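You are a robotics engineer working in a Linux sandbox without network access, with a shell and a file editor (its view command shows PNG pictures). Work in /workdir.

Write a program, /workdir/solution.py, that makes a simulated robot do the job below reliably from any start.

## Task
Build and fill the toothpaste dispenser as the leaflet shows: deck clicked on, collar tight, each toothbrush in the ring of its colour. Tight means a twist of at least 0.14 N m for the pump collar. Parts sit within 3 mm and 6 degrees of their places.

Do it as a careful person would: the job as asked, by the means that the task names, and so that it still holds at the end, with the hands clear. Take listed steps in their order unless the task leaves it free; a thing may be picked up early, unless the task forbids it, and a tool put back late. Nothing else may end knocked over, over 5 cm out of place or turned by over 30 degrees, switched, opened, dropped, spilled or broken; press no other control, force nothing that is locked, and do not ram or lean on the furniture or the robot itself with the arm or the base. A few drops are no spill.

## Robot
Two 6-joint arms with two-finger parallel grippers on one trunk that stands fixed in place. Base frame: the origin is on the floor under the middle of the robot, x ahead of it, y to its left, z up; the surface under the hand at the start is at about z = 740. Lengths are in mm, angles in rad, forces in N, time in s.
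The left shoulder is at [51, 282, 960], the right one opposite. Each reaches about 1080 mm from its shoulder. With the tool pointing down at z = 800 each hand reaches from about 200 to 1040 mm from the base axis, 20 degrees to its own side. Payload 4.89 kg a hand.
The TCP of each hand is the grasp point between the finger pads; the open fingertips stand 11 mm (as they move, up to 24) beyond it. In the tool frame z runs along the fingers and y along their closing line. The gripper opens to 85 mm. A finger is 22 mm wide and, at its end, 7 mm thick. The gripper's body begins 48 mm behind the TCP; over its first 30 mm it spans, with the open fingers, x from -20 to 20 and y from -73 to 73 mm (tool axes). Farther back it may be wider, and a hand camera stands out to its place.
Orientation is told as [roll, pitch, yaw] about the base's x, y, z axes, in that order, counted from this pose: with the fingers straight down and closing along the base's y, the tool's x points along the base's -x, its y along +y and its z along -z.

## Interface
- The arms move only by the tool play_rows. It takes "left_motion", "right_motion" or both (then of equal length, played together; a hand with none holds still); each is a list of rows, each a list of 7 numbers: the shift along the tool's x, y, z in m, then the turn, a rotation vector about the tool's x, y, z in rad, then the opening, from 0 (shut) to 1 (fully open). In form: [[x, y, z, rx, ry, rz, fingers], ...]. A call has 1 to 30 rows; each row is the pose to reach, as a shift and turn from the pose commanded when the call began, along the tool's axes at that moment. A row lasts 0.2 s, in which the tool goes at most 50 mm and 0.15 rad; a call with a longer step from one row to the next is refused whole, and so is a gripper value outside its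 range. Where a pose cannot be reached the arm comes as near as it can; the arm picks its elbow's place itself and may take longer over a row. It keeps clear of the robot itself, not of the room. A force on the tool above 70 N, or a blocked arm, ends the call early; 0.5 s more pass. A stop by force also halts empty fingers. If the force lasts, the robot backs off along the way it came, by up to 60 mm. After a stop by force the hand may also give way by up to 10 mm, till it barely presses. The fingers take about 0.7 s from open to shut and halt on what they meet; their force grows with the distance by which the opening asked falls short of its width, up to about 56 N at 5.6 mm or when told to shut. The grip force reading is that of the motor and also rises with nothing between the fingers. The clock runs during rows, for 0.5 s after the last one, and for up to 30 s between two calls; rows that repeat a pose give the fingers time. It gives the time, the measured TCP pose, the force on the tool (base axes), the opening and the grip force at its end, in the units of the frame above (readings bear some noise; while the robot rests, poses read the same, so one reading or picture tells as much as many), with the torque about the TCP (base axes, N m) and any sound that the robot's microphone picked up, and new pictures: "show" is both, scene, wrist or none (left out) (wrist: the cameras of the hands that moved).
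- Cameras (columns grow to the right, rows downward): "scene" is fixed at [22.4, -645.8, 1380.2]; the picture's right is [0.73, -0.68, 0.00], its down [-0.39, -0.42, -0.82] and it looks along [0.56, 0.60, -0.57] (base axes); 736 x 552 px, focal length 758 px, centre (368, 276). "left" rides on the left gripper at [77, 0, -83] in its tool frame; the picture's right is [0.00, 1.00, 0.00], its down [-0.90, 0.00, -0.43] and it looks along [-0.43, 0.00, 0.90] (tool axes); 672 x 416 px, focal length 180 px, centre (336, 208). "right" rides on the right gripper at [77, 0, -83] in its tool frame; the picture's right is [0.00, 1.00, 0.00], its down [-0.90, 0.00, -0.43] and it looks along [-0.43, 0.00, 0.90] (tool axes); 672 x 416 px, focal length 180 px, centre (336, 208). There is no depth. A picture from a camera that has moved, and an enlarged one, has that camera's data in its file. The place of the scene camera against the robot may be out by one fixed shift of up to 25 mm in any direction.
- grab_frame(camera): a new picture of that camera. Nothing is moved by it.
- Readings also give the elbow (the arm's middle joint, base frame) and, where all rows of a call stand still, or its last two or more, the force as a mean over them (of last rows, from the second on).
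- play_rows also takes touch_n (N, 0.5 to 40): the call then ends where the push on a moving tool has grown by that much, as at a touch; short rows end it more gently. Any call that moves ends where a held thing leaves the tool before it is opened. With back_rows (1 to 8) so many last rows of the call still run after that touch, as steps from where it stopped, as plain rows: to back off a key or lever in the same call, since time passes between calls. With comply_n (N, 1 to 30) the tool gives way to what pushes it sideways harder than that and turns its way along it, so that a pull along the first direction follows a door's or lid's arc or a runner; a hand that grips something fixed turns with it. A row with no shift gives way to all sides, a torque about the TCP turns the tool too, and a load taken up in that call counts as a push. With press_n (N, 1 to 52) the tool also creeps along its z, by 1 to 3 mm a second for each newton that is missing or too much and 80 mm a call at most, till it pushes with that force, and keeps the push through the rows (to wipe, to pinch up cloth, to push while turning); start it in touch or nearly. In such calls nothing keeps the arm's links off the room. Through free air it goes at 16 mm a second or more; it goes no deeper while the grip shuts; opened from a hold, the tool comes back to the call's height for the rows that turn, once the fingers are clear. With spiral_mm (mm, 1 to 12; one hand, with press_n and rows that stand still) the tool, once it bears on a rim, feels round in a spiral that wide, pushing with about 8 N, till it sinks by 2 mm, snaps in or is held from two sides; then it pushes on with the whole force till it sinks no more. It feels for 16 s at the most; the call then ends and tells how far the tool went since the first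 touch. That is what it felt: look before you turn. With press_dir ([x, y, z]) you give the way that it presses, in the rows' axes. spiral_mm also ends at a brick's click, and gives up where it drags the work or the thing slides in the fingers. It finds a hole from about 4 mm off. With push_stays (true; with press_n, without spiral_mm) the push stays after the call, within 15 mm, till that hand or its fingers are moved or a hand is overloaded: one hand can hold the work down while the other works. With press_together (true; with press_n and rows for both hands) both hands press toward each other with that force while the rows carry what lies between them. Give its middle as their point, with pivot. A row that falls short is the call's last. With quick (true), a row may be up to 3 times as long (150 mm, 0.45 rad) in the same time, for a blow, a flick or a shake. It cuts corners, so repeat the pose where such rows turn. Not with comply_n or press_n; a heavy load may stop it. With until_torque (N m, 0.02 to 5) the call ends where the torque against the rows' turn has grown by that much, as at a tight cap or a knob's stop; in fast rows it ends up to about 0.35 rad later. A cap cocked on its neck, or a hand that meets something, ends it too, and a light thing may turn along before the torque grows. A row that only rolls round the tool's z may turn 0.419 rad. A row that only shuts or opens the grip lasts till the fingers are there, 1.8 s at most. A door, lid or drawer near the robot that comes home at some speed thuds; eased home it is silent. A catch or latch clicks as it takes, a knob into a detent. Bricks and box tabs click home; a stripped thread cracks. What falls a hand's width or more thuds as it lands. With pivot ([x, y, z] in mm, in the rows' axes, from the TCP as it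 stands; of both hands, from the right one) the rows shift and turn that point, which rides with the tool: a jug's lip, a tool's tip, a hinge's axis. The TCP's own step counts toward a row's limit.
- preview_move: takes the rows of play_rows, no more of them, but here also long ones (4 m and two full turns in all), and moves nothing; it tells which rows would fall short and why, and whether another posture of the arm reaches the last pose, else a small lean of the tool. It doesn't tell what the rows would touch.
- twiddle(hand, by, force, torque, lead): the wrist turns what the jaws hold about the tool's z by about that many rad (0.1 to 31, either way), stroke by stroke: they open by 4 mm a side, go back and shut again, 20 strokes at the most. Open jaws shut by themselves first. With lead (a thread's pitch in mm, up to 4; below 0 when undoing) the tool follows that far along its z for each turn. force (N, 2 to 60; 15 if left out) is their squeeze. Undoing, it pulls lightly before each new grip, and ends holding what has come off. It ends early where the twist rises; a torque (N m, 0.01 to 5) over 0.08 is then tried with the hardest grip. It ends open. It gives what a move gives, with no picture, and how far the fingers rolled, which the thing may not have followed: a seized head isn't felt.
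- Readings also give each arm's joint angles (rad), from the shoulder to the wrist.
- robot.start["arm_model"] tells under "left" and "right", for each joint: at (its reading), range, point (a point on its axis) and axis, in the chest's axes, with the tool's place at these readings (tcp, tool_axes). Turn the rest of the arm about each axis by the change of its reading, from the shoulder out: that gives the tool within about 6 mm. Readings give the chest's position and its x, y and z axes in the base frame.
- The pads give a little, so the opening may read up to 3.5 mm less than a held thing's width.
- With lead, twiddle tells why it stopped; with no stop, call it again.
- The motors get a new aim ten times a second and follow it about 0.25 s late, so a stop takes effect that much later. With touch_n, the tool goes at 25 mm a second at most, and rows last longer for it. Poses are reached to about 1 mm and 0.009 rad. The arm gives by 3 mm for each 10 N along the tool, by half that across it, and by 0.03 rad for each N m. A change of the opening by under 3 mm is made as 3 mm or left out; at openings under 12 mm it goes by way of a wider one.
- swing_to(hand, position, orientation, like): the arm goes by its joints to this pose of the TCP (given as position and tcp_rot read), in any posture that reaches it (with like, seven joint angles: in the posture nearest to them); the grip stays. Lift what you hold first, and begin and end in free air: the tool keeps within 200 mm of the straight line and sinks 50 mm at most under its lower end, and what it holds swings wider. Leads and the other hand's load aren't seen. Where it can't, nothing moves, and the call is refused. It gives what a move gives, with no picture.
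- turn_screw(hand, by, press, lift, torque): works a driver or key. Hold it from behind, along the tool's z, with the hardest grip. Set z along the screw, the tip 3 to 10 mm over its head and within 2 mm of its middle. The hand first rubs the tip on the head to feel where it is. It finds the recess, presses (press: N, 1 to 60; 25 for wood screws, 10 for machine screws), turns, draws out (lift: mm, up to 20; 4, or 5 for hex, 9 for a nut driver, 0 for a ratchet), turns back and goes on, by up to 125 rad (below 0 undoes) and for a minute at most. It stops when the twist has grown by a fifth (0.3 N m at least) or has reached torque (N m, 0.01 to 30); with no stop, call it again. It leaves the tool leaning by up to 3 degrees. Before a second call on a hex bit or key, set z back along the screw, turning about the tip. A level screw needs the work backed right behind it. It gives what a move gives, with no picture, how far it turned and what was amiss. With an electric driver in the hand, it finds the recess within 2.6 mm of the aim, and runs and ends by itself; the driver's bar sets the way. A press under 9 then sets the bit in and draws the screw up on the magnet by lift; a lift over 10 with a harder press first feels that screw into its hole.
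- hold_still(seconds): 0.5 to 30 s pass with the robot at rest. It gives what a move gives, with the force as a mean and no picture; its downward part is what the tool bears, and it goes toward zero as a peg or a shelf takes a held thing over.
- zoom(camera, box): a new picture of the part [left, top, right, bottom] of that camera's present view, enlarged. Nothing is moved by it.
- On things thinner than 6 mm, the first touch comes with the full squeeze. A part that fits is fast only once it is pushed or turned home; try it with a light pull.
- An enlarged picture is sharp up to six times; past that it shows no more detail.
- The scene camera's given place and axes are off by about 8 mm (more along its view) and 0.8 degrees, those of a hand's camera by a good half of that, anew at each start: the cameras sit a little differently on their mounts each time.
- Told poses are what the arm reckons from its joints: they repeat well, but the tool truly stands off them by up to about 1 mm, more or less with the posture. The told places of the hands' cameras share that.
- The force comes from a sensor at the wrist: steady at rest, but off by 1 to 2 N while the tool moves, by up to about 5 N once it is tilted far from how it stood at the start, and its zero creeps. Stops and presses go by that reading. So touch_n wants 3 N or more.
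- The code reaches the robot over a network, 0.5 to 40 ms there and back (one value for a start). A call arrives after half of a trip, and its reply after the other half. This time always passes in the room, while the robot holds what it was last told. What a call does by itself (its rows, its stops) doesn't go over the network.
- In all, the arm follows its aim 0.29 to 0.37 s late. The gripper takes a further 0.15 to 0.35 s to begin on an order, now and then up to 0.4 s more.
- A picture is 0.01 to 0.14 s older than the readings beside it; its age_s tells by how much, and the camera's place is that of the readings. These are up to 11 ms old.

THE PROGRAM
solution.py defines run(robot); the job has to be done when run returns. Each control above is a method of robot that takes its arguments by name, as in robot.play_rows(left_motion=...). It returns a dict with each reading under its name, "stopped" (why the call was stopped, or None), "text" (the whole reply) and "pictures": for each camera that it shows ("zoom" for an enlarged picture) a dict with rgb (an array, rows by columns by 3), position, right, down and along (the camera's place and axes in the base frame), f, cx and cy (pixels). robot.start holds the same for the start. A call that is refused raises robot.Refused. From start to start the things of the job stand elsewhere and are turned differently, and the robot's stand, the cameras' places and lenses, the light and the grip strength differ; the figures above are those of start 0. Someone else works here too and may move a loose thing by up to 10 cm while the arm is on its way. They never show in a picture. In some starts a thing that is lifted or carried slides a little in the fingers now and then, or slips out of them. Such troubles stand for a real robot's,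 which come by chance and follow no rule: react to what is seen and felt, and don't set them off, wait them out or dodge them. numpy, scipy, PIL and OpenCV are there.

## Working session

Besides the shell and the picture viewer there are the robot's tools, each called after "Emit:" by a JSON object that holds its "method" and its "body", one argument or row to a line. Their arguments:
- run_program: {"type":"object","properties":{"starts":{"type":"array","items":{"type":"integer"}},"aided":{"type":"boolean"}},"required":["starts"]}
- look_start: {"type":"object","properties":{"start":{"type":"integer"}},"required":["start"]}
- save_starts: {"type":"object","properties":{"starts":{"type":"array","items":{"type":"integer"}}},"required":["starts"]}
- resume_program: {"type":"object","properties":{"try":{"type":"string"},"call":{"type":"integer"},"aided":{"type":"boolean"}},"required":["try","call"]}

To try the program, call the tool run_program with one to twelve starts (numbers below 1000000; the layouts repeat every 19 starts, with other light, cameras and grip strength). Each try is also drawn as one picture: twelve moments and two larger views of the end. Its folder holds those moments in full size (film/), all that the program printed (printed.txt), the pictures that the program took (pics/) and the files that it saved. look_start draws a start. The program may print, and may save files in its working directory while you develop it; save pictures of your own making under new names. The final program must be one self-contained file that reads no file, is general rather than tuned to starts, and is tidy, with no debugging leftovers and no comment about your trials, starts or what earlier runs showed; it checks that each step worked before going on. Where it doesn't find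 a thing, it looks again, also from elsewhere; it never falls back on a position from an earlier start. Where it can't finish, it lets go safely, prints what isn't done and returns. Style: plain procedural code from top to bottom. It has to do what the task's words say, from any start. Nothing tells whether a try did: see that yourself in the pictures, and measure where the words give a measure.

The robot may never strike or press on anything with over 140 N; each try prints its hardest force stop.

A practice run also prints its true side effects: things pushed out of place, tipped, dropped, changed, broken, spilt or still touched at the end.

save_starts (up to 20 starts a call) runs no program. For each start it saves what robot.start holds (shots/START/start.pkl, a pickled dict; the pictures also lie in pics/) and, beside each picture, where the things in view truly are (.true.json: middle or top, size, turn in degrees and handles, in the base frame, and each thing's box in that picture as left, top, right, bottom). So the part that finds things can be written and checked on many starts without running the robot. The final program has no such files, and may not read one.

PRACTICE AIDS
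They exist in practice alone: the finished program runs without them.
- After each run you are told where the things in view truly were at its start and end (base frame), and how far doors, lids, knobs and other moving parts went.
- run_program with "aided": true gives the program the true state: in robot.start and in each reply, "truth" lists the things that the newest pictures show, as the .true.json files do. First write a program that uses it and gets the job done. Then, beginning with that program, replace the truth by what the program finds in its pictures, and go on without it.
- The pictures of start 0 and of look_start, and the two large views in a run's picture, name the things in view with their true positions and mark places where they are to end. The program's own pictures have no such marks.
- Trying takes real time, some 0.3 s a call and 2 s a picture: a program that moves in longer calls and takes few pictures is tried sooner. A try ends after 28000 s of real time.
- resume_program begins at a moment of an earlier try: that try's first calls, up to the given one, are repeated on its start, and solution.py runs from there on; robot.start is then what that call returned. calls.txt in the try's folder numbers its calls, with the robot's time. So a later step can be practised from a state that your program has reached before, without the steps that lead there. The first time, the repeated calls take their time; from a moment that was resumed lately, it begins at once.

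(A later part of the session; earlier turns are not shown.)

```bash
cd /workdir && cat src/50_arm.py src/60_plan.py
```

```text
# ---------------------------------------------------------------- the arms and their grippers

UPPER_ARM, FOREARM, WRIST_ASIDE, WRIST_LINK, HAND_LENGTH = 425.0, 392.0, 134.0, 100.0, 242.0
OPEN = 85.0


def shoulder(hand):
    return np.array([60.0, 420.0 * SIDE[hand], 960.0])


def joints(hand, tool):
    """The six joint angles for a tool pose, elbow up, or None if it is out of reach."""
    side, pointing = SIDE[hand], tool[:3, 2]
    wrist = tool[:3, 3] - HAND_LENGTH * pointing - shoulder(hand)
    if wrist[0] < 150 or np.hypot(*wrist[:2]) < 220 or pointing[2] > -0.45:
        return None
    bearing = np.arctan2(wrist[1], wrist[0]) + side * np.arcsin(WRIST_ASIDE / np.hypot(*wrist[:2]))
    outward, aside = turn("z", np.degrees(bearing))[:3, :2].T
    link = unit(np.cross(pointing, aside))
    end = wrist - WRIST_LINK * link
    out, up = end @ outward, end[2]
    stretch = (out ** 2 + up ** 2 - UPPER_ARM ** 2 - FOREARM ** 2) / (2 * UPPER_ARM * FOREARM)
    roll = side * np.arctan2(np.cross(link, tool[:3, 0]) @ pointing, -link @ tool[:3, 0])
    if stretch > 0.97 or abs(roll) > 3.02:
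        return None
    elbow = np.arccos(stretch)
    lift = np.arctan2(out, up) - np.arctan2(FOREARM * np.sin(elbow), UPPER_ARM + FOREARM * stretch)
    return np.array([bearing, lift, elbow, np.arctan2(link @ outward, link[2]), np.arccos(-side * pointing @ aside), roll])


def posture(hand, angles):
    """The tool pose for the joint angles, and the arm's line from the elbow to the wrist."""
    side = SIDE[hand]
    bearing, lift, elbow, pitch, swing, roll = angles
    outward, aside = turn("z", np.degrees(bearing))[:3, :2].T
    upper, fore, link = (outward * np.sin(a) + UP * np.cos(a) for a in (lift, lift + elbow, pitch))
    pointing = -side * np.cos(swing) * aside + np.sin(swing) * np.cross(aside, link)
    across = np.cross(pointing, link) * np.sin(side * roll) - link * np.cos(roll)
    chain = shoulder(hand) + np.cumsum([UPPER_ARM * upper, FOREARM * fore, -side * WRIST_ASIDE * aside,
                                        WRIST_LINK * link], axis=0)
    tool = shift(*(chain[-1] + HAND_LENGTH * pointing))
    tool[:3, :3] = np.c_[across, np.cross(pointing, across), pointing]
    return tool, chain


def fingertip(opening):
    """How far the fingertips stand beyond the TCP."""
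    return np.sqrt(57.15 ** 2 - (opening / 2 - 5.5) ** 2) - 32.5


def gripper_boxes(opening):
    half, tip = opening / 2, fingertip(opening)
    finger = [(11, half, half + 7, tip - 38, tip), (11, half + 7, half + 14, tip - 38, tip - 6),
              (17, half, half + 32, tip - 60, tip - 33), (20, 8, 55 + 18 * opening / OPEN, -90, tip - 60)]
    body = [(-20, 20, -42, 42, -98, -48), (-40, 40, -40, 40, -200, -96), (-54, -30, -17, 17, -122, -78),
            (40, 66, -14, 14, -142, -110), (64, 100, -16, 16, -120, -80)]
    return [(-x, x, *sorted((side * y0, side * y1)), z0, z1) for x, y0, y1, z0, z1 in finger for side in (-1, 1)] + body


@functools.cache
def gripper_model(opening):
    """What a wrist camera sees of its own gripper, a little enlarged."""
    return mesh([("black", box(*np.add(limits, [-1.5, 1.5, -0.7, 0.7, 0, 1.5]))) for limits in gripper_boxes(opening)[:9]])


@functools.cache
def gripper_dots(opening):
    dots = []
    for limits in np.reshape(gripper_boxes(opening), (-1, 3, 2)):
        spacing = 4 if limits[2, 1] > -30 else 9
        lines = [np.linspace(low, high, int((high - low) / spacing) + 2) for low, high in limits]
        grid = np.stack(np.meshgrid(*lines), axis=-1).reshape(-1, 3)
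        dots.append(grid[np.isclose(grid[:, :, None], limits).any((1, 2))])
    return np.concatenate(dots)


def arm_dots(hand, angles):
    """Dots on the underside of the forearm and the wrist."""
    chain = posture(hand, angles)[1]
    middles = np.concatenate([np.linspace(a, b, 8) for a, b in itertools.pairwise(chain)])
    bowl = lathe([(0, -65), (32, -56), (56, -32), (65, 0)], corners=10).reshape(-1, 3)
    return (middles[:, None] + bowl).reshape(-1, 3)


def tool_pose(job, hand):
    pose = shift(*job["reading"][hand + "_position"])
    pose[:3, :3] = Rotation.from_euler("xyz", job["reading"][hand + "_tcp_rot"]).as_matrix()
    return pose @ DOWN


def line(start, end, pace=40.0):
    """Poses along the straight way between two poses, at most pace apart."""
    step = np.r_[end[:3, 3] - start[:3, 3], rotation_vector(end @ inverse(start))]
    count = int(max(np.linalg.norm(step[:3]) / pace, np.linalg.norm(step[3:]) / 0.13)) + 1
    return [nudged(start, step * k / count, start[:3, 3]) for k in range(1, count + 1)]


def lag(job, hand):
    return np.linalg.norm((tool_pose(job, hand) - job["aim"][hand])[:3, 3])


def play(job, hand, poses, **options):
    """Sends a hand through the poses, one a row. Tells whether it came to the end."""
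    for first in range(0, len(poses), 22):
        batch = poses[first:first + 22]
        steps = [inverse(job["aim"][hand]) @ pose for pose in batch]
        rows = [np.r_[step[:3, 3] / 1000, rotation_vector(step), job["opening"][hand] / OPEN].tolist() for step in steps]
        job["reading"], job["aim"][hand] = job["robot"].play_rows(**{hand + "_motion": rows}, **options), batch[-1]
        heard(job, hand)  # DEBUG
        job["clicked"] |= any(sound in job["reading"]["text"] for sound in ("snap", "click"))
        if job["reading"]["stopped"]:
            job["aim"][hand] = tool_pose(job, hand)
            return False
    if lag(job, hand) > 2 and "press_n" not in options:
        job["reading"] = job["robot"].hold_still(seconds=0.8)
    if (short := lag(job, hand)) > 2:
        note(job, "   lag", hand, (tool_pose(job, hand) - job["aim"][hand])[:3, 3])  # DEBUG
        job["aim"][hand] = tool_pose(job, hand)
    return short < 12


def move(job, hand, goal, pace=40.0, **options):
    return play(job, hand, line(job["aim"][hand], goal, pace) + [goal], **options)


def rise(job, hand, height, pace=20.0):
    return move(job, hand, shift(z=height) @ job["aim"][hand], pace)


def set_fingers(job, hand, opening):
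    """Opens or shuts the fingers. Gives the opening that they then read."""
    job["opening"][hand] = float(np.clip(opening, 0, OPEN))
    play(job, hand, [job["aim"][hand]] * 3)
    return job["reading"][hand + "_gripper_width"]


def settle(job, hand, goal, spot, tolerance=0.25):
    """Goes to a pose and trims it until a spot that rides with the tool is where it should be."""
    move(job, hand, goal, 10)
    for extra in (0, 0, 0.05, 0.1, 0.15):
        tool = tool_pose(job, hand)
        miss = np.r_[apply(goal, spot) - apply(tool, spot), rotation_vector(goal @ inverse(tool))]
        if np.abs(miss * (1, 1, 1, 40, 40, 80)).max() < tolerance + extra or np.linalg.norm(miss) > 4:
            return
        play(job, hand, [nudged(job["aim"][hand], 0.7 * miss, apply(tool, spot))] * 2)

# ---------------------------------------------------------------- room to move

MAP_CORNER = np.array([100.0, -1050.0])
MAP_SIZE = np.array([1250, 1950])
MARGINS = (1, 3, 7, 14)
HOVER = 55.0
CRUISE = 95.0
LOOKOUT = 1070.0
RELEASE = 7.0
PARKED = {hand: shift(300, 430 * SIDE[hand], 1130) @ DOWN for hand in HANDS}


def map_cells(points):
    return np.clip(np.rint(points[..., :2] - MAP_CORNER), 0, MAP_SIZE - 1).astype(np.int32)


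def height_maps(job, without=None):
    """The height of what stands on the table, mm by mm, once for each margin around the things."""
    faces = np.concatenate([apply(pose, MODELS[name]["faces"]) for name, pose in job["poses"].items() if name != without]
                           or [np.zeros((0, 3, 3))])
    tops, cells = faces[:, :, 2].max(1), map_cells(faces)
    heights = np.full(MAP_SIZE[::-1], TABLE, np.float32)
    for k in np.argsort(tops):
        cv2.fillConvexPoly(heights, cells[k], max(float(tops[k]), TABLE))
    maps = []
    for margin in range(1, MARGINS[-1] + 1):
        heights = cv2.dilate(heights, cv2.getStructuringElement((cv2.MORPH_RECT, cv2.MORPH_CROSS)[margin % 2], (3, 3)))
        if margin in MARGINS:
            maps.append(heights)
    return np.dstack(maps)


def headroom(maps, points):
    """How far the points stay above everything, for each margin."""
    cells = map_cells(points)
    return (points[:, 2:] - maps[cells[:, 1], cells[:, 0]]).min(0)


def stance_cost(maps, hand, tool, openings):
    """How awkward and how cramped a tool pose is; infinite if it cannot be taken."""
    angles = joints(hand, tool)
    if angles is None or abs(angles[5]) > 2.95:
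        return np.inf
    dots = np.concatenate([arm_dots(hand, angles), *[apply(tool, gripper_dots(round(width))) for width in openings]])
    cramped = (np.inf, 4, 1.2, 0.3, 0)[(headroom(maps, dots) > 1).sum()]
    return cramped + (angle_between(tool[:3, 2], -UP) / 30) ** 2 + 6 * max(0.65 - angles[2], 0) + 0.1 * abs(angles[5])


def raised(hand, tool, height):
    """The tool pose lifted to at least a height, and drawn back if it is out of reach there."""
    lifted = shift(z=max(height - tool[2, 3], 0)) @ tool
    back = unit((shoulder(hand) - tool[:3, 3]) * (1, 1, 0))
    options = (shift(*(back * distance)) @ lifted for distance in range(0, 400, 10))
    return next((pose for pose in options if joints(hand, pose) is not None), None)


def swing(hand, start, end):
    """Poses along the way on which all joints turn evenly."""
    first, last = joints(hand, start), joints(hand, end)
    rough = [posture(hand, angles)[0] for angles in np.linspace(first, last, 5)]
    count = 4 * max(len(line(a, b)) for a, b in itertools.pairwise(rough))
    shares = np.r_[0.4, np.arange(1, count), count - 0.4, count] / count
    return [posture(hand, first + share * (last - first))[0] for share in shares]


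def route(job, hand, goal):
    """Poses that lead up, across and down to the goal, clear of everything, or None."""
    name, grip = job["held"][hand] or (None, None)
    maps, start = height_maps(job, name), job["aim"][hand]
    dots = gripper_dots(round(job["opening"][hand]))
    if name:
        dots = np.r_[dots, apply(grip, MODELS[name]["dots"])]

    def room(tool):
        angles = joints(hand, tool)
        return np.full(len(MARGINS), -np.inf) if angles is None else headroom(maps, np.r_[apply(tool, dots), arm_dots(hand, angles)])

    hanging = max(-(dots @ tool[2, :3]).min() for tool in (start, goal))
    for height in np.arange(max(min(start[2, 3], goal[2, 3]), TABLE + CRUISE + hanging), 1250, 20):
        a, b = raised(hand, start, height), raised(hand, goal, height)
        if a is None or b is None or joints(hand, goal) is None:
            return None
        up, across, down = line(start, a, 25), swing(hand, a, b), line(b, goal, 25)
        if (all(room(tool)[-1] > 15 for tool in [a] + across)
                and all(room(tool)[-1] > 10 for p, q in itertools.pairwise(across) for tool in line(p, q, 15)[:-1])
                and all(room(tool)[0] >= min(room(end)[0] - 1, 0) for end, leg in ((start, up), (goal, down)) for tool in leg)):
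            return up + across + down
    return None


def parked(job, hand):
    return np.linalg.norm((job["aim"][hand] - PARKED[hand])[:3, 3]) < 15


def travel(job, hand, goal):
    """Parks the other arm and brings this one to the goal. Tells whether it got there."""
    other = OTHER[hand]
    if goal is None or not (goal is PARKED[hand] or parked(job, other) or travel(job, other, PARKED[other])):
        return False
    poses = route(job, hand, goal)
    if poses is None or not play(job, hand, poses + [goal] * 2):
        note(job, "   TRAVEL FAILED", hand, poses is None, six(goal))  # DEBUG
        return False
    return job["aim"][hand] is goal or move(job, hand, goal, 10)


# ---------------------------------------------------------------- where parts are held and where they go

def grasps(spot, width, depth, yaws, leans, squeeze=12.0, drop=0.0, cost=0.0, flips=(0, 180)):
    """Ways to hold a part about a spot, with the fingertips depth beyond it.

    At yaw 0 the fingers close along the part's y. The part is let go drop short of its seat.
    """
    return [{"tool": shift(*spot) @ turn("z", yaw) @ turn("y", lean) @ DOWN @ turn("z", flip) @ shift(z=depth - fingertip(width)),
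             "width": width, "squeeze": squeeze, "drop": drop, "cost": cost}
            for yaw in yaws for lean in leans for flip in flips]


LEANS = (0, -12, 12, -25, 25)
ALL_ROUND = range(0, 180, 30)
STEEP = (-55, -45, -35, 35, 45, 55)
ACROSS = (-90, 90)
GRASPS = {
    "pump": (grasps((0, 0, 50), 32, 10, (0, 90), LEANS, drop=12) + grasps((0, 0, 35), 32, 10, (90,), ACROSS)
             + grasps((0, 0, 74), 24, 7, ALL_ROUND, (*LEANS, -45, 45), drop=12, cost=4)),
    "brush rest": (grasps((0, 0, 43), 6, 11, (90,), LEANS) + grasps((0, 0, 45), 6, 4, (90,), STEEP, cost=1)
                   + grasps((0, 0, 43), 22, 11, (0,), (*LEANS, -38, 38), cost=2) + grasps((0, 0, 30), 6, 8, (90,), ACROSS)),
    "paddle": (grasps((0, 0, 52), 52, 7, (90,), LEANS, drop=17) + grasps((0, 0, 30), 52, 0.9, (90,), ACROSS)
               + grasps((0, 0, 36), 52, -9.8, (90,), (-45, 45), drop=25, cost=8)),
    "drawer": (grasps((0, -48, 15), 14, 8, (90,), (0,), drop=8, flips=(180,))
               + grasps((0, -46, 15), 14, 7, (90,), (10, 20), drop=30, cost=2, flips=(180,))
               + grasps((0, -39.6, 20), 20.8, 8, (0,), (0,), drop=44, cost=3)),
    "deck": grasps((-3, 13, 26), 6, 6.5, (0,), (0,)),
    "collar": (grasps((0, 0, 9), 38, 6, ALL_ROUND, (0,), drop=5) + grasps((0, 0, 8.5), 38, 8, (90,), ACROSS)
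               + grasps((0, 0, 12), 38, 3, ALL_ROUND, (*LEANS[1:], -45, 45), drop=5, cost=2)),
    "soap holder": grasps((0, 0, 12), 62, 6, (90,), (0,), drop=2) + grasps((0, 0, 12), 62, 5, (90,), LEANS[1:3], drop=3, cost=2),
    "soap": grasps((0, 0, 16), 38, 6, (0,), (0,), drop=4.5) + grasps((0, 0, 16), 52, 6, (90,), (0,), drop=4.5),
    "tube": grasps((0, 0, 50), 35, 7, (90,), (*STEEP, -96, 96)),
    **{name: grasps((0, 0, 72), 54, 10, ALL_ROUND, LEANS, squeeze=6) + grasps((0, 0, 66), 53.5, 8, (90,), (*STEEP, -86, 86), squeeze=6)
       for name in BEAKERS},
    **{name: (grasps((0, 0, 171), 12, 11, (90,), (*LEANS, -38, 38)) + grasps((0, -4.5, 171), 14, 11, (0,), LEANS, drop=6, cost=4)
              + grasps((0, 0, 168), 12, -6.5, (90,), (-45, 45), drop=8, cost=8)
              + grasps((0, -4.5, 168), 14, -6.5, (0,), (-45, 45), drop=8, cost=8)
              + grasps((0, 0, 100), 13, 4, (0, 90), ACROSS)) for name in BRUSHES},
}

# where the fingertips push a part home
PUSHES = {
    "pump": grasps((0, 0, 82), 12, 0, ALL_ROUND, (0,)),
    "paddle": grasps((0, 0, 57), 0, 0, (90,), (0,)),
    "drawer": grasps((0, -61, 15), 0, 3, (90,), (0,)) + grasps((0, -57, 25), 0, 6, (0,), (0,)),
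    "deck": grasps((-3, 13, 32), 0, 0, (90,), (0,)),
}
CRIMP = grasps((0, 0, 152), 2, 5, (0,), LEANS[:3])


def seat_on(parent, spot, depth, yaws, way=UP, snug=0, nose=(0, 0, 0)):
    """A part's place on its parent.

    The part is free depth along the way out, and a tight fit for the last snug mm. Its nose enters first.
    """
    return {"parent": parent, "poses": [shift(*spot) @ turn("z", yaw) for yaw in yaws], "depth": depth,
            "way": np.array(way), "snug": snug, "nose": nose}


def resting_place(pose, depth):
    return {**seat_on(None, None, depth, ()), "poses": [pose]}


ANY_TURN = range(0, 360, 15)
SEATS = {
    "pump": seat_on("case", (-76, -22, 4), 18, (0, 90, 180, 270), snug=14),
    "brush rest": seat_on("case", (-45, 40, 4), 8, (0, 180)),
    "paddle": seat_on("case", (-76, -56.05, 4), 58, (0,)),
    "drawer": seat_on("case", (60, -31, 4), 64, (0,), (0, -1, 0), nose=(0, 32, 15)),
    "deck": seat_on("case", (0, 0, 56), 30, (0,), snug=3, nose=(-76, -22, 0)),
    "collar": seat_on("pump", (0, 0, 64), 18, ANY_TURN, snug=7),
    "soap holder": seat_on("deck", (2, -28, DECK_TOP), 6, (0, 180)),
    "soap": seat_on("soap holder", (0, 0, 3), 13, (0, 180)),
    **{name: seat_on("deck", (84, y, DECK_TOP), 7, ANY_TURN) for name, y in zip(BEAKERS, (31, -31))},
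    "tube": seat_on("pump", (0, 0, 59.5), 23, (0, 180), snug=4),
    **{name: seat_on("deck", (x, RING_Y, -49), 61, (0,), snug=4) for name, x in RING_X.items()},
}


def seat_poses(job, seat):
    """The poses in which a part is in a seat, and the way out of it."""
    parent = job["poses"].get(seat["parent"], np.eye(4))
    if seat["parent"] == "pump":
        parent = shift(*apply(parent, (0, 0, 80))) @ turn("z", heading(job["poses"]["case"])) @ shift(z=-80)
    return [parent @ pose for pose in seat["poses"]], parent[:3, :3] @ seat["way"]


def nearest(poses, pose):
    return max(poses, key=lambda other: np.sum(other[:3, :3] * pose[:3, :3]))


def offset(name, a, b):
    """How far apart two poses of a part are, in mm and in degrees."""
    middle = MODELS[name]["middle"]
    turned = angle_between(a[:3, 2], b[:3, 2]) if name in ROUND else np.degrees(np.linalg.norm(rotation_vector(inverse(a) @ b)))
    return np.linalg.norm(apply(a, middle) - apply(b, middle)), turned


def ways_to_take(maps, name, pose):
    """Each hand and grasp that can take a part from a pose, with its cost and the opening to come with."""
    found = []
    for hand, grasp in itertools.product(HANDS, GRASPS[name]):
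        tool = pose @ grasp["tool"]
        if joints(hand, shift(z=HOVER) @ tool) is None:
            continue
        cost, opening = min((stance_cost(maps, hand, tool, (opening, grasp["width"])) + extra, opening)
                            for spare, extra in ((22, 0), (13, 0.5), (7, 1.5))
                            for opening in [min(grasp["width"] + spare, OPEN)])
        if cost < np.inf:
            crossing = max(-SIDE[hand] * tool[1, 3], 0) / 150
            found.append({"hand": hand, "grasp": grasp, "opening": opening, "cost": cost + grasp["cost"] + crossing})
    return sorted(found, key=lambda plan: plan["cost"])


def best_transfer(job, maps, takes, seat):
    """The cheapest of the ways to take a part that also brings it into a seat, or None."""
    (targets, way), best = seat_poses(job, seat), None
    for take, target in itertools.product(takes, targets):
        if best and take["cost"] >= best["cost"]:
            break
        hand, grasp = take["hand"], take["grasp"]
        tool = target @ grasp["tool"]
        before = shift(*(way * (seat["depth"] + 4))) @ tool
        if joints(hand, shift(z=35) @ before) is None or stance_cost(maps, hand, before, (grasp["width"],)) == np.inf:
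            continue
        cost = take["cost"] + stance_cost(maps, hand, shift(*(way * grasp["drop"])) @ tool, (grasp["width"], grasp["width"] + RELEASE))
        if cost < (best["cost"] if best else np.inf):
            best = {**take, "seat": seat, "target": target, "cost": cost}
    return best



def drawer_lane(job):
    """Dots on the table in front of the case where the drawer and the fingers pass."""
    grid = np.meshgrid(np.arange(22, 99, 4), np.arange(-170, -64, 4), [0])
    return apply(job["poses"]["case"], np.stack(grid, axis=-1).reshape(-1, 3))


def free_spots(job, maps, name, attitude):
    """Poses on the bare table for a part in a given attitude and turn, the nearest first."""
    model, lane = MODELS[name], map_cells(drawer_lane(job))
    taken = (maps[:, :, -1] > TABLE + 0.5).astype(np.uint8)
    cv2.fillConvexPoly(taken, cv2.convexHull(lane), 1)
    space = cv2.distanceTransform(1 - taken, cv2.DIST_L2, 3)
    spots = np.stack(np.meshgrid(*[np.arange(*limits, 15) for limits in job["table"].T], [0]), axis=-1).reshape(-1, 3)
    middle = apply(attitude, model["middle"]) * (1, 1, 0)
    outlines = spots[:, None] + apply(attitude, np.r_[model["extremes"], model["dots"][:80]]) - middle
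    cells = map_cells(outlines)
    room = space[cells[..., 1], cells[..., 0]].min(1)
    detour = sum(np.linalg.norm((spots - job["poses"][other][:3, 3])[:, :2], axis=1) for other in (name, "case"))
    cost = np.where((room > 6) & (inside(job["table"], outlines).min(1) > 15), detour - 4 * np.minimum(room, 35), np.inf)
    while cost.min() < np.inf:
        spot = spots[cost.argmin()]
        cost[np.linalg.norm(spots - spot, axis=1) < 100] = np.inf
        yield shift(*(spot - middle)) @ attitude


def best_stopover(job, maps, name, takes):
    """The cheapest way to put a part down on the table so that it can go to its seat from there, or None."""
    present, best = job["poses"][name], None
    attitudes = ATTITUDES[name] + [pose for pose in FALLEN.get(name, []) if pose[2, :3] @ present[2, :3] > 0.7]
    options = [free_spots(job, maps, name, turn("z", yaw) @ pose) for yaw in range(0, 360, 45) for pose in attitudes]
    for rank, poses in enumerate(itertools.islice(itertools.zip_longest(*options), 8)):
        for pose in poses:
            first = pose is not None and best_transfer(job, maps, takes, resting_place(pose, 5))
            second = first and best_transfer(job, maps, ways_to_take(maps, name, pose), SEATS[name])
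            if second and (not best or first["cost"] + second["cost"] < best["cost"]):
                best = {**first, "cost": first["cost"] + second["cost"]}
        if best and best["cost"] < 5 * (rank + 1):
            break
    return best
```

```bash
cd /workdir && cat src/70_look.py src/80_handle.py
```

```text
# ---------------------------------------------------------------- looking at things

def zoom(job, hand, box):
    picture = job["robot"].zoom(camera=hand, box=[int(value) for value in box])["pictures"]["zoom"]
    tool = camera_pose(picture) @ inverse(job["lens"][hand]["place"])
    gripper = gripper_model(round(job["reading"][hand + "_gripper_width"]))
    for holder in HANDS:
        if job["held"][holder]:
            name, grip = job["held"][holder]
            job["poses"][name] = tool_pose(job, holder) @ grip
    keep_picture(job, hand, picture, tool)  # DEBUG
    return view_of(picture, job["mount"][hand], job["grey"].get(hand), [(gripper, tool)])


def view_from(job, hand, tool):
    lens = job["lens"][hand]
    return mounted({**lens, "told": tool @ lens["place"]}, job["mount"][hand])


def look(job, hand, points):
    """An enlarged view of the points from where the hand stands."""
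    lens = job["lens"][hand]
    pixels = project(view_from(job, hand, tool_pose(job, hand)), points)
    low, high = np.clip([pixels.min(0) - 10, pixels.max(0) + 10], 0, lens["size"])
    half = np.maximum(high - low, lens["size"] / 6) / 2
    middle = np.clip((low + high) / 2, half, lens["size"] - half)
    return zoom(job, hand, [*(middle - half), *(middle + half)])


def look_at(job, hand, name):
    """An enlarged view of as much of a thing as the gripper does not hide."""
    tool, dots = tool_pose(job, hand), apply(job["poses"][name], MODELS[name]["dots"])
    gripper = gripper_model(round(job["reading"][hand + "_gripper_width"]))
    shown = ~hidden(view_from(job, hand, tool)["eye"], dots, [(gripper, tool)])
    return look(job, hand, dots[shown] if shown.sum() > 30 else dots)


def others(job, name):
    return [(MODELS[other], pose) for other, pose in job["poses"].items() if other != name]


def set_pose(job, name, pose):
    """Notes where a thing is. What is built into the dispenser moves with the case and the deck."""
    if name in ("case", "deck") and name in job["built"]:
        motion = ground_plan(pose) @ inverse(ground_plan(job["poses"][name]))
        job["poses"].update({other: motion @ job["poses"][other] for other in job["built"]})
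    job["poses"][name] = pose


def measure(job, hand, name, *slacks):
    """Corrects the pose of a thing from a new picture, within the least slack that will do. Tells whether it was seen."""
    view = look_at(job, hand, name)
    fits = [fit(MODELS[name], job["poses"][name], [view], others(job, name), slack) for slack in slacks]
    pose, found = fits[-1] if fits[-1][1] > 1.15 * fits[0][1] else fits[0]
    show_fit(job, name, view, pose, [f[1] for f in fits])  # DEBUG
    if found < SEEN:
        job["lost"].add(name)
        return False
    job["lost"].discard(name)
    set_pose(job, name, pose)
    return True


def measure_grip(job, hand):
    """Corrects how the held part sits in the fingers. Tells whether it is still there."""
    name, grip = job["held"][hand]
    tool = tool_pose(job, hand)
    job["poses"][name] = tool @ grip
    view = look_at(job, hand, name)
    model = tube_model(job["reading"][hand + "_gripper_width"] / 35.5) if name == "tube" else MODELS[name]

    def fitted(pose, slack, tries):
        return fit(model, pose, [view], others(job, name), slack, tool @ shift(z=15), tries)

    steady = fitted(tool @ grip, GRIPPED, 4)
    slides = [fitted(shift(z=-slide) @ tool @ grip, SLID, 4) for slide in range(0, 12, 2)]
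    slid = fitted(max(slides, key=lambda result: result[1])[0], SLID, 10)
    pose, found = slid if slid[1] > 1.15 * steady[1] else steady
    show_fit(job, name, view, pose, (steady[1], slid[1]))  # DEBUG
    if found > SEEN:
        job["poses"][name], job["held"][hand] = pose, (name, inverse(tool) @ pose)
    return found > SEEN


def calibrate(job, hand):
    """Finds how a hand's camera sits on its mount by looking at the deck from several sides."""
    middle, views = apply(job["poses"]["deck"], (-15, 10, DECK_TOP)), []
    for yaw, lean, distance in ((-90, 0, 240), (-45, 0, 330), (0, -25, 230), (0, 10, 260), (45, 0, 330), (90, 0, 230), (135, 0, 250)):
        tool = shift(*middle) @ turn("z", SIDE[hand] * yaw) @ turn("y", lean) @ DOWN @ shift(-55, 0, 84 - distance)
        if joints(hand, tool) is not None and travel(job, hand, tool):
            views.append(look(job, hand, apply(job["poses"]["deck"], MODELS["deck"]["corners"] * 1.1)))
    solved = solve_mount(views)
    note(job, "calibrated", hand, len(views), solved and (six(solved[0]), six(solved[1])))  # DEBUG
    if solved:
        job["mount"][hand], job["poses"]["deck"] = solved
        plate = apply(solved[1], MODELS["deck"]["dots"])
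        greys = np.concatenate([sample(view["rgb"], project(mounted(view, solved[0]), plate)[None])[0] for view in views])
        job["grey"][hand] = np.median(greys / (greys[:, 1:2] + 1e-6), axis=0)
    return solved is not None


def overview(job, hand, x, y):
    """A wide view from high above a place, or from as near to it as the hand gets. Gives a list of one or none."""
    tool = raised(hand, shift(x, y, LOOKOUT) @ DOWN, LOOKOUT)
    return [zoom(job, hand, job["lens"][hand]["size"][[0, 1, 0, 1]] * (1 / 6, 0, 5 / 6, 2 / 3))] if travel(job, hand, tool) else []


def find_deck(job):
    """Looks over the table until the coloured rings of the deck are seen."""
    for (x, y), hand in itertools.product(((520, 40), (680, 100), (520, 300), (720, 350)), HANDS):
        for view in overview(job, hand, x, SIDE[hand] * y):
            if (rings := ring_centres(view)) is not None:
                job["poses"]["deck"] = deck_pose(rings)
                return True
    return False


def survey(job, spots):
    """Wide views from above each of the (hand, x, y) spots."""
    return [view for hand, x, y in spots if not job["held"][hand] for view in overview(job, hand, x, y)]


def all_over(job, aside=0.0):
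    x, y = job["hub"] + aside
    return [(hand, x + ahead, y + SIDE[hand] * out) for hand in HANDS[::-1]
            for ahead, out in ((60, 110), (290, 110), (290, 370), (60, 370))]


def identify(job, name, views, attitudes):
    """Finds a thing in wide views, in its block or in one of the attitudes. Tells whether it is there."""
    block, homes = HOMES.get(name, (None, []))
    guesses = [job["poses"][block] @ pose for pose in homes if block in job["poses"]]
    moving = [name]
    if name in ("case", "deck") and name in job["built"]:
        attitudes, moving = [shift(z=job["poses"][name][2, 3])], job["built"]
    known = [(MODELS[other], pose) for other, pose in job["poses"].items() if other not in moving]
    pose, support = detect(MODELS[name], guesses, attitudes, views, known, job["table"])
    note(job, "identify", name, round(support, 2), pose is not None and six(pose))  # DEBUG
    if support < (0.04 if name == "leaflet" else 0.1):
        return False
    job["lost"].discard(name)
    set_pose(job, name, pose)
    return True


def take_stock(job):
    """Finds the table and all that is on it. Gives the names of the things that were not found."""
    missing, views = SEARCH_ORDER, []
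    job["hub"] = job["poses"]["deck"][:2, 3]
    for aside in (0, -90, 90):
        if missing:
            views += survey(job, all_over(job, aside))
            job["table"] = table_limits(views)
            missing = [name for name in missing if not identify(job, name, views, ATTITUDES[name])]
    return missing


def find_again(job, name):
    """Looks for a thing around where it was, then all over the table. Tells whether it was found."""
    x, y, _ = apply(job["poses"][name], MODELS[name]["middle"])
    hand = min(HANDS, key=lambda hand: (job["held"][hand] is not None, -SIDE[hand] * y))
    around = [(hand, x + ahead, y + aside) for ahead, aside in ((40, -90), (220, 0), (40, 90))]
    attitudes = ATTITUDES[name] + FALLEN.get(name, [])
    return any(identify(job, name, survey(job, spots), attitudes) for spots in (around, all_over(job), all_over(job, 90)))


def find_lost(job):
    return all(find_again(job, name) for name in sorted(job["lost"]))


# ---------------------------------------------------------------- taking and placing

GIVE = np.array([0.2, 0.2, 0.48])
SEARCH = [radius * np.array([np.cos(angle), np.sin(angle)])
          for radius, count in ((0, 2), (0.6, 5), (1.3, 9)) for angle in np.arange(count) * 2.4 + np.pi]


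def force_on(job, hand):
    return np.array(job["reading"][hand + "_contact_force"])


def ease_off(job, hand, idle):
    """Takes the load off a hand until its force reads as it did when idle."""
    for _ in range(4):
        job["aim"][hand] = tool = tool_pose(job, hand)
        load = (force_on(job, hand) - idle) @ tool[:3, :3]
        if np.linalg.norm(load) < 2.5:
            return
        move(job, hand, tool @ shift(*(load * GIVE)), 8)


def press_down(job, hand, force):
    """Pushes down firmly, then eases off."""
    idle, aim = force_on(job, hand), job["aim"][hand]
    play(job, hand, [aim] * 15, press_n=force, comply_n=3, press_dir=(-aim[2, :3]).tolist())
    note(job, "pressed", force_on(job, hand), (tool_pose(job, hand) - aim)[:3, 3])  # DEBUG
    ease_off(job, hand, idle)


def advance(job, hand, way, length):
    """Feels ahead against the way, slowly at both ends. Tells whether nothing was met."""
    start = job["aim"][hand]
    steps = [step for k, step in enumerate(np.arange(1.2, length, 1.2)) if step < 5 or step > length - 5 or k % 3 == 0]
    return play(job, hand, [shift(*(-way * step)) @ start for step in [*steps, length]], touch_n=4)


def withdraw(job, hand):
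    """Lifts the hand off, and opens it wide on the way."""
    rise(job, hand, 45, 10)
    job["opening"][hand] = OPEN
    rise(job, hand, 20, 6)


def holding(job, hand):
    """Whether the fingers still have the part between them. If not, it has to be looked for."""
    if job["held"][hand] and job["reading"][hand + "_gripper_width"] < job["opening"][hand] + 1.2:
        job["lost"].add(job["held"][hand][0])
        job["held"][hand] = None
        withdraw(job, hand)
    return job["held"][hand] is not None


def let_go(job, hand):
    """Opens the fingers a little and lifts the hand off."""
    name, grip = job["held"][hand]
    job["poses"][name], job["held"][hand] = tool_pose(job, hand) @ grip, None
    set_fingers(job, hand, job["reading"][hand + "_gripper_width"] + RELEASE)
    withdraw(job, hand)


def centred(grip, grasp):
    """A part's pose in the hand once the fingers have closed on it, which centres and squares it between them."""
    miss = grip @ grasp["tool"]
    return shift(miss[0, 3], 0, miss[2, 3]) @ turn("y", np.degrees(rotation_vector(miss)[1])) @ inverse(grasp["tool"])


def take(job, name, plan):
    """Grips a part and lifts it, unless it is no longer where it was. Tells whether the hand holds it."""
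    hand, grasp = plan["hand"], plan["grasp"]

    def still_there(tolerance):
        believed = job["poses"][name]
        return measure(job, hand, name, STANDING, LOOSE) and max(offset(name, believed, job["poses"][name])) < tolerance

    if not (travel(job, hand, shift(z=HOVER) @ job["poses"][name] @ grasp["tool"]) and still_there(8)):
        return False
    tool = job["poses"][name] @ grasp["tool"]
    set_fingers(job, hand, plan["opening"])
    settle(job, hand, shift(z=35) @ tool, np.zeros(3), 0.7)
    if move(job, hand, shift(z=-35) @ job["aim"][hand], 4, touch_n=6) and still_there(5):
        width = set_fingers(job, hand, grasp["width"] - grasp["squeeze"])
        note(job, "gripped", name, width, job["reading"][hand + "_gripper_force"], force_on(job, hand))  # DEBUG
        job["taken at"] = tool_pose(job, hand)
        if -0.6 * grasp["squeeze"] < width - grasp["width"] < 3 and move(job, hand, shift(z=10) @ job["aim"][hand], 3, touch_n=7):
            job["held"][hand] = name, centred(inverse(job["taken at"]) @ job["poses"][name], grasp)
            rise(job, hand, HOVER - 10, 12)
            return holding(job, hand)
        move(job, hand, job["taken at"], 3, touch_n=12)
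        set_fingers(job, hand, plan["opening"])
    job["lost"].add(name)
    withdraw(job, hand)
    return False


def measure_seat(job, hand, seat):
    """Corrects the pose of what a seat belongs to. Tells whether that is still about where it was."""
    if seat["parent"] is None:
        return True
    if not measure(job, hand, "deck" if "deck" in job["built"] else "case", STANDING):
        return False
    if seat["parent"] not in ("case", "deck"):
        measure(job, hand, seat["parent"], SEATED)
        job["lost"].discard(seat["parent"])
    return True


def remaining(job, plan):
    """The tool pose that puts the held part in its seat, the way out of the seat, and how far out the part is."""
    targets, way = seat_poses(job, plan["seat"])
    target, grip = nearest(targets, plan["target"]), job["held"][plan["hand"]][1]
    return target @ inverse(grip), way, (tool_pose(job, plan["hand"]) @ grip - target)[:3, 3] @ way


def bring(job, plan):
    """Carries the held part to the mouth of its seat. Tells whether it got there."""
    hand, seat = plan["hand"], plan["seat"]
    measure_grip(job, hand)
    if seat is SEATS["deck"]:
        # from right above, the deck would hide the case
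        ahead = job["poses"]["case"][:3, 1] * np.sign(job["poses"]["case"][0, 1])
        if not (travel(job, hand, shift(*(70 * UP - 130 * ahead)) @ remaining(job, plan)[0]) and measure_seat(job, hand, seat)):
            return False
    goal, way, _ = remaining(job, plan)
    return travel(job, hand, shift(*(way * (seat["depth"] + 5) + 12 * UP)) @ goal)


def feel_in(job, plan):
    """Feels the held part into its seat, trying a little aside where it meets the rim. Tells whether it went in."""
    hand, seat = plan["hand"], plan["seat"]
    drop = plan["grasp"]["drop"] if seat["parent"] else 0
    for aside in SEARCH:
        if not (holding(job, hand) and (seat is SEATS["deck"] or measure_seat(job, hand, seat))):
            return False
        measure_grip(job, hand)
        (goal, way, left), grip = remaining(job, plan), job["held"][hand][1]
        note(job, "insert", job["held"][hand][0], aside, "left", round(left, 2), "off", (tool_pose(job, hand) @ grip - goal @ grip)[:3, 3])  # DEBUG
        if left < max(drop, seat["snug"]) + 2:
            return True
        level = way[2] < 0.5
        if level and left < seat["depth"] - 3:
            advance(job, hand, way, min(left - drop, 26))
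            continue
        out = min(left, seat["depth"]) + 2.5
        if out > left:
            move(job, hand, shift(*(way * (out - left))) @ job["aim"][hand])
        across = unit(np.cross(way, UP if level else goal[:3, 1]))
        step = np.r_[way * out + aside @ [np.cross(across, way), across], 0.007 * aside[0] * UP]
        settle(job, hand, nudged(goal, step, apply(goal @ grip, seat["nose"])), apply(grip, seat["nose"]))
        advance(job, hand, way, 8 if level else out - (drop or -1.5))
    return False


def transfer(job, name, plan):
    """Takes a part and puts it into the seat of a plan, or else back."""
    hand = plan["hand"]
    note(job, "=== transfer", name, hand, round(plan["cost"], 1), plan["opening"], six(plan["grasp"]["tool"]), plan["seat"]["parent"])  # DEBUG
    if not take(job, name, plan):
        return
    origin = job["taken at"] @ job["held"][hand][1]
    back = {**plan, "seat": resting_place(origin, 38 if name in HOMES else 5), "target": origin}
    for attempt in (plan, plan, back):
        if bring(job, attempt) and feel_in(job, attempt):
            if attempt["seat"] is SEATS["deck"]:
                press_down(job, hand, 35)
                measure_grip(job, hand)
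                note(job, "left", remaining(job, plan)[2])  # DEBUG
            let_go(job, hand)
        if not holding(job, hand):
            return
        _, way, left = remaining(job, attempt)
        move(job, hand, shift(*(way * max(attempt["seat"]["depth"] + 5 - left, 0))) @ job["aim"][hand], 8)
        find_lost(job)


def in_the_way(job):
    """The loose parts that lie where the drawer has to pass."""
    return [name for name in SEATS if name != "drawer" and name not in job["built"]
            and headroom(height_maps({"poses": {name: job["poses"][name]}}), drawer_lane(job))[1] < -2]


def next_move(job, name):
    """The part to move next, and the plan for it, so that the named part gets nearer to its seat. None if there is none."""
    if name == "drawer" and (obstacles := in_the_way(job)):
        candidates = obstacles
    else:
        maps = height_maps(job, name)
        if plan := best_transfer(job, maps, ways_to_take(maps, name, job["poses"][name]), SEATS[name]):
            return name, plan
        middles = {other: apply(job["poses"][other], MODELS[other]["middle"]) for other in SEATS if other not in job["built"]}
        candidates = sorted(middles, key=lambda other: np.linalg.norm(middles[other] - middles[name]))[:3]
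    for other in candidates:
        maps = height_maps(job, other)
        if plan := best_stopover(job, maps, other, ways_to_take(maps, other, job["poses"][other])):
            return other, plan
    return None
```

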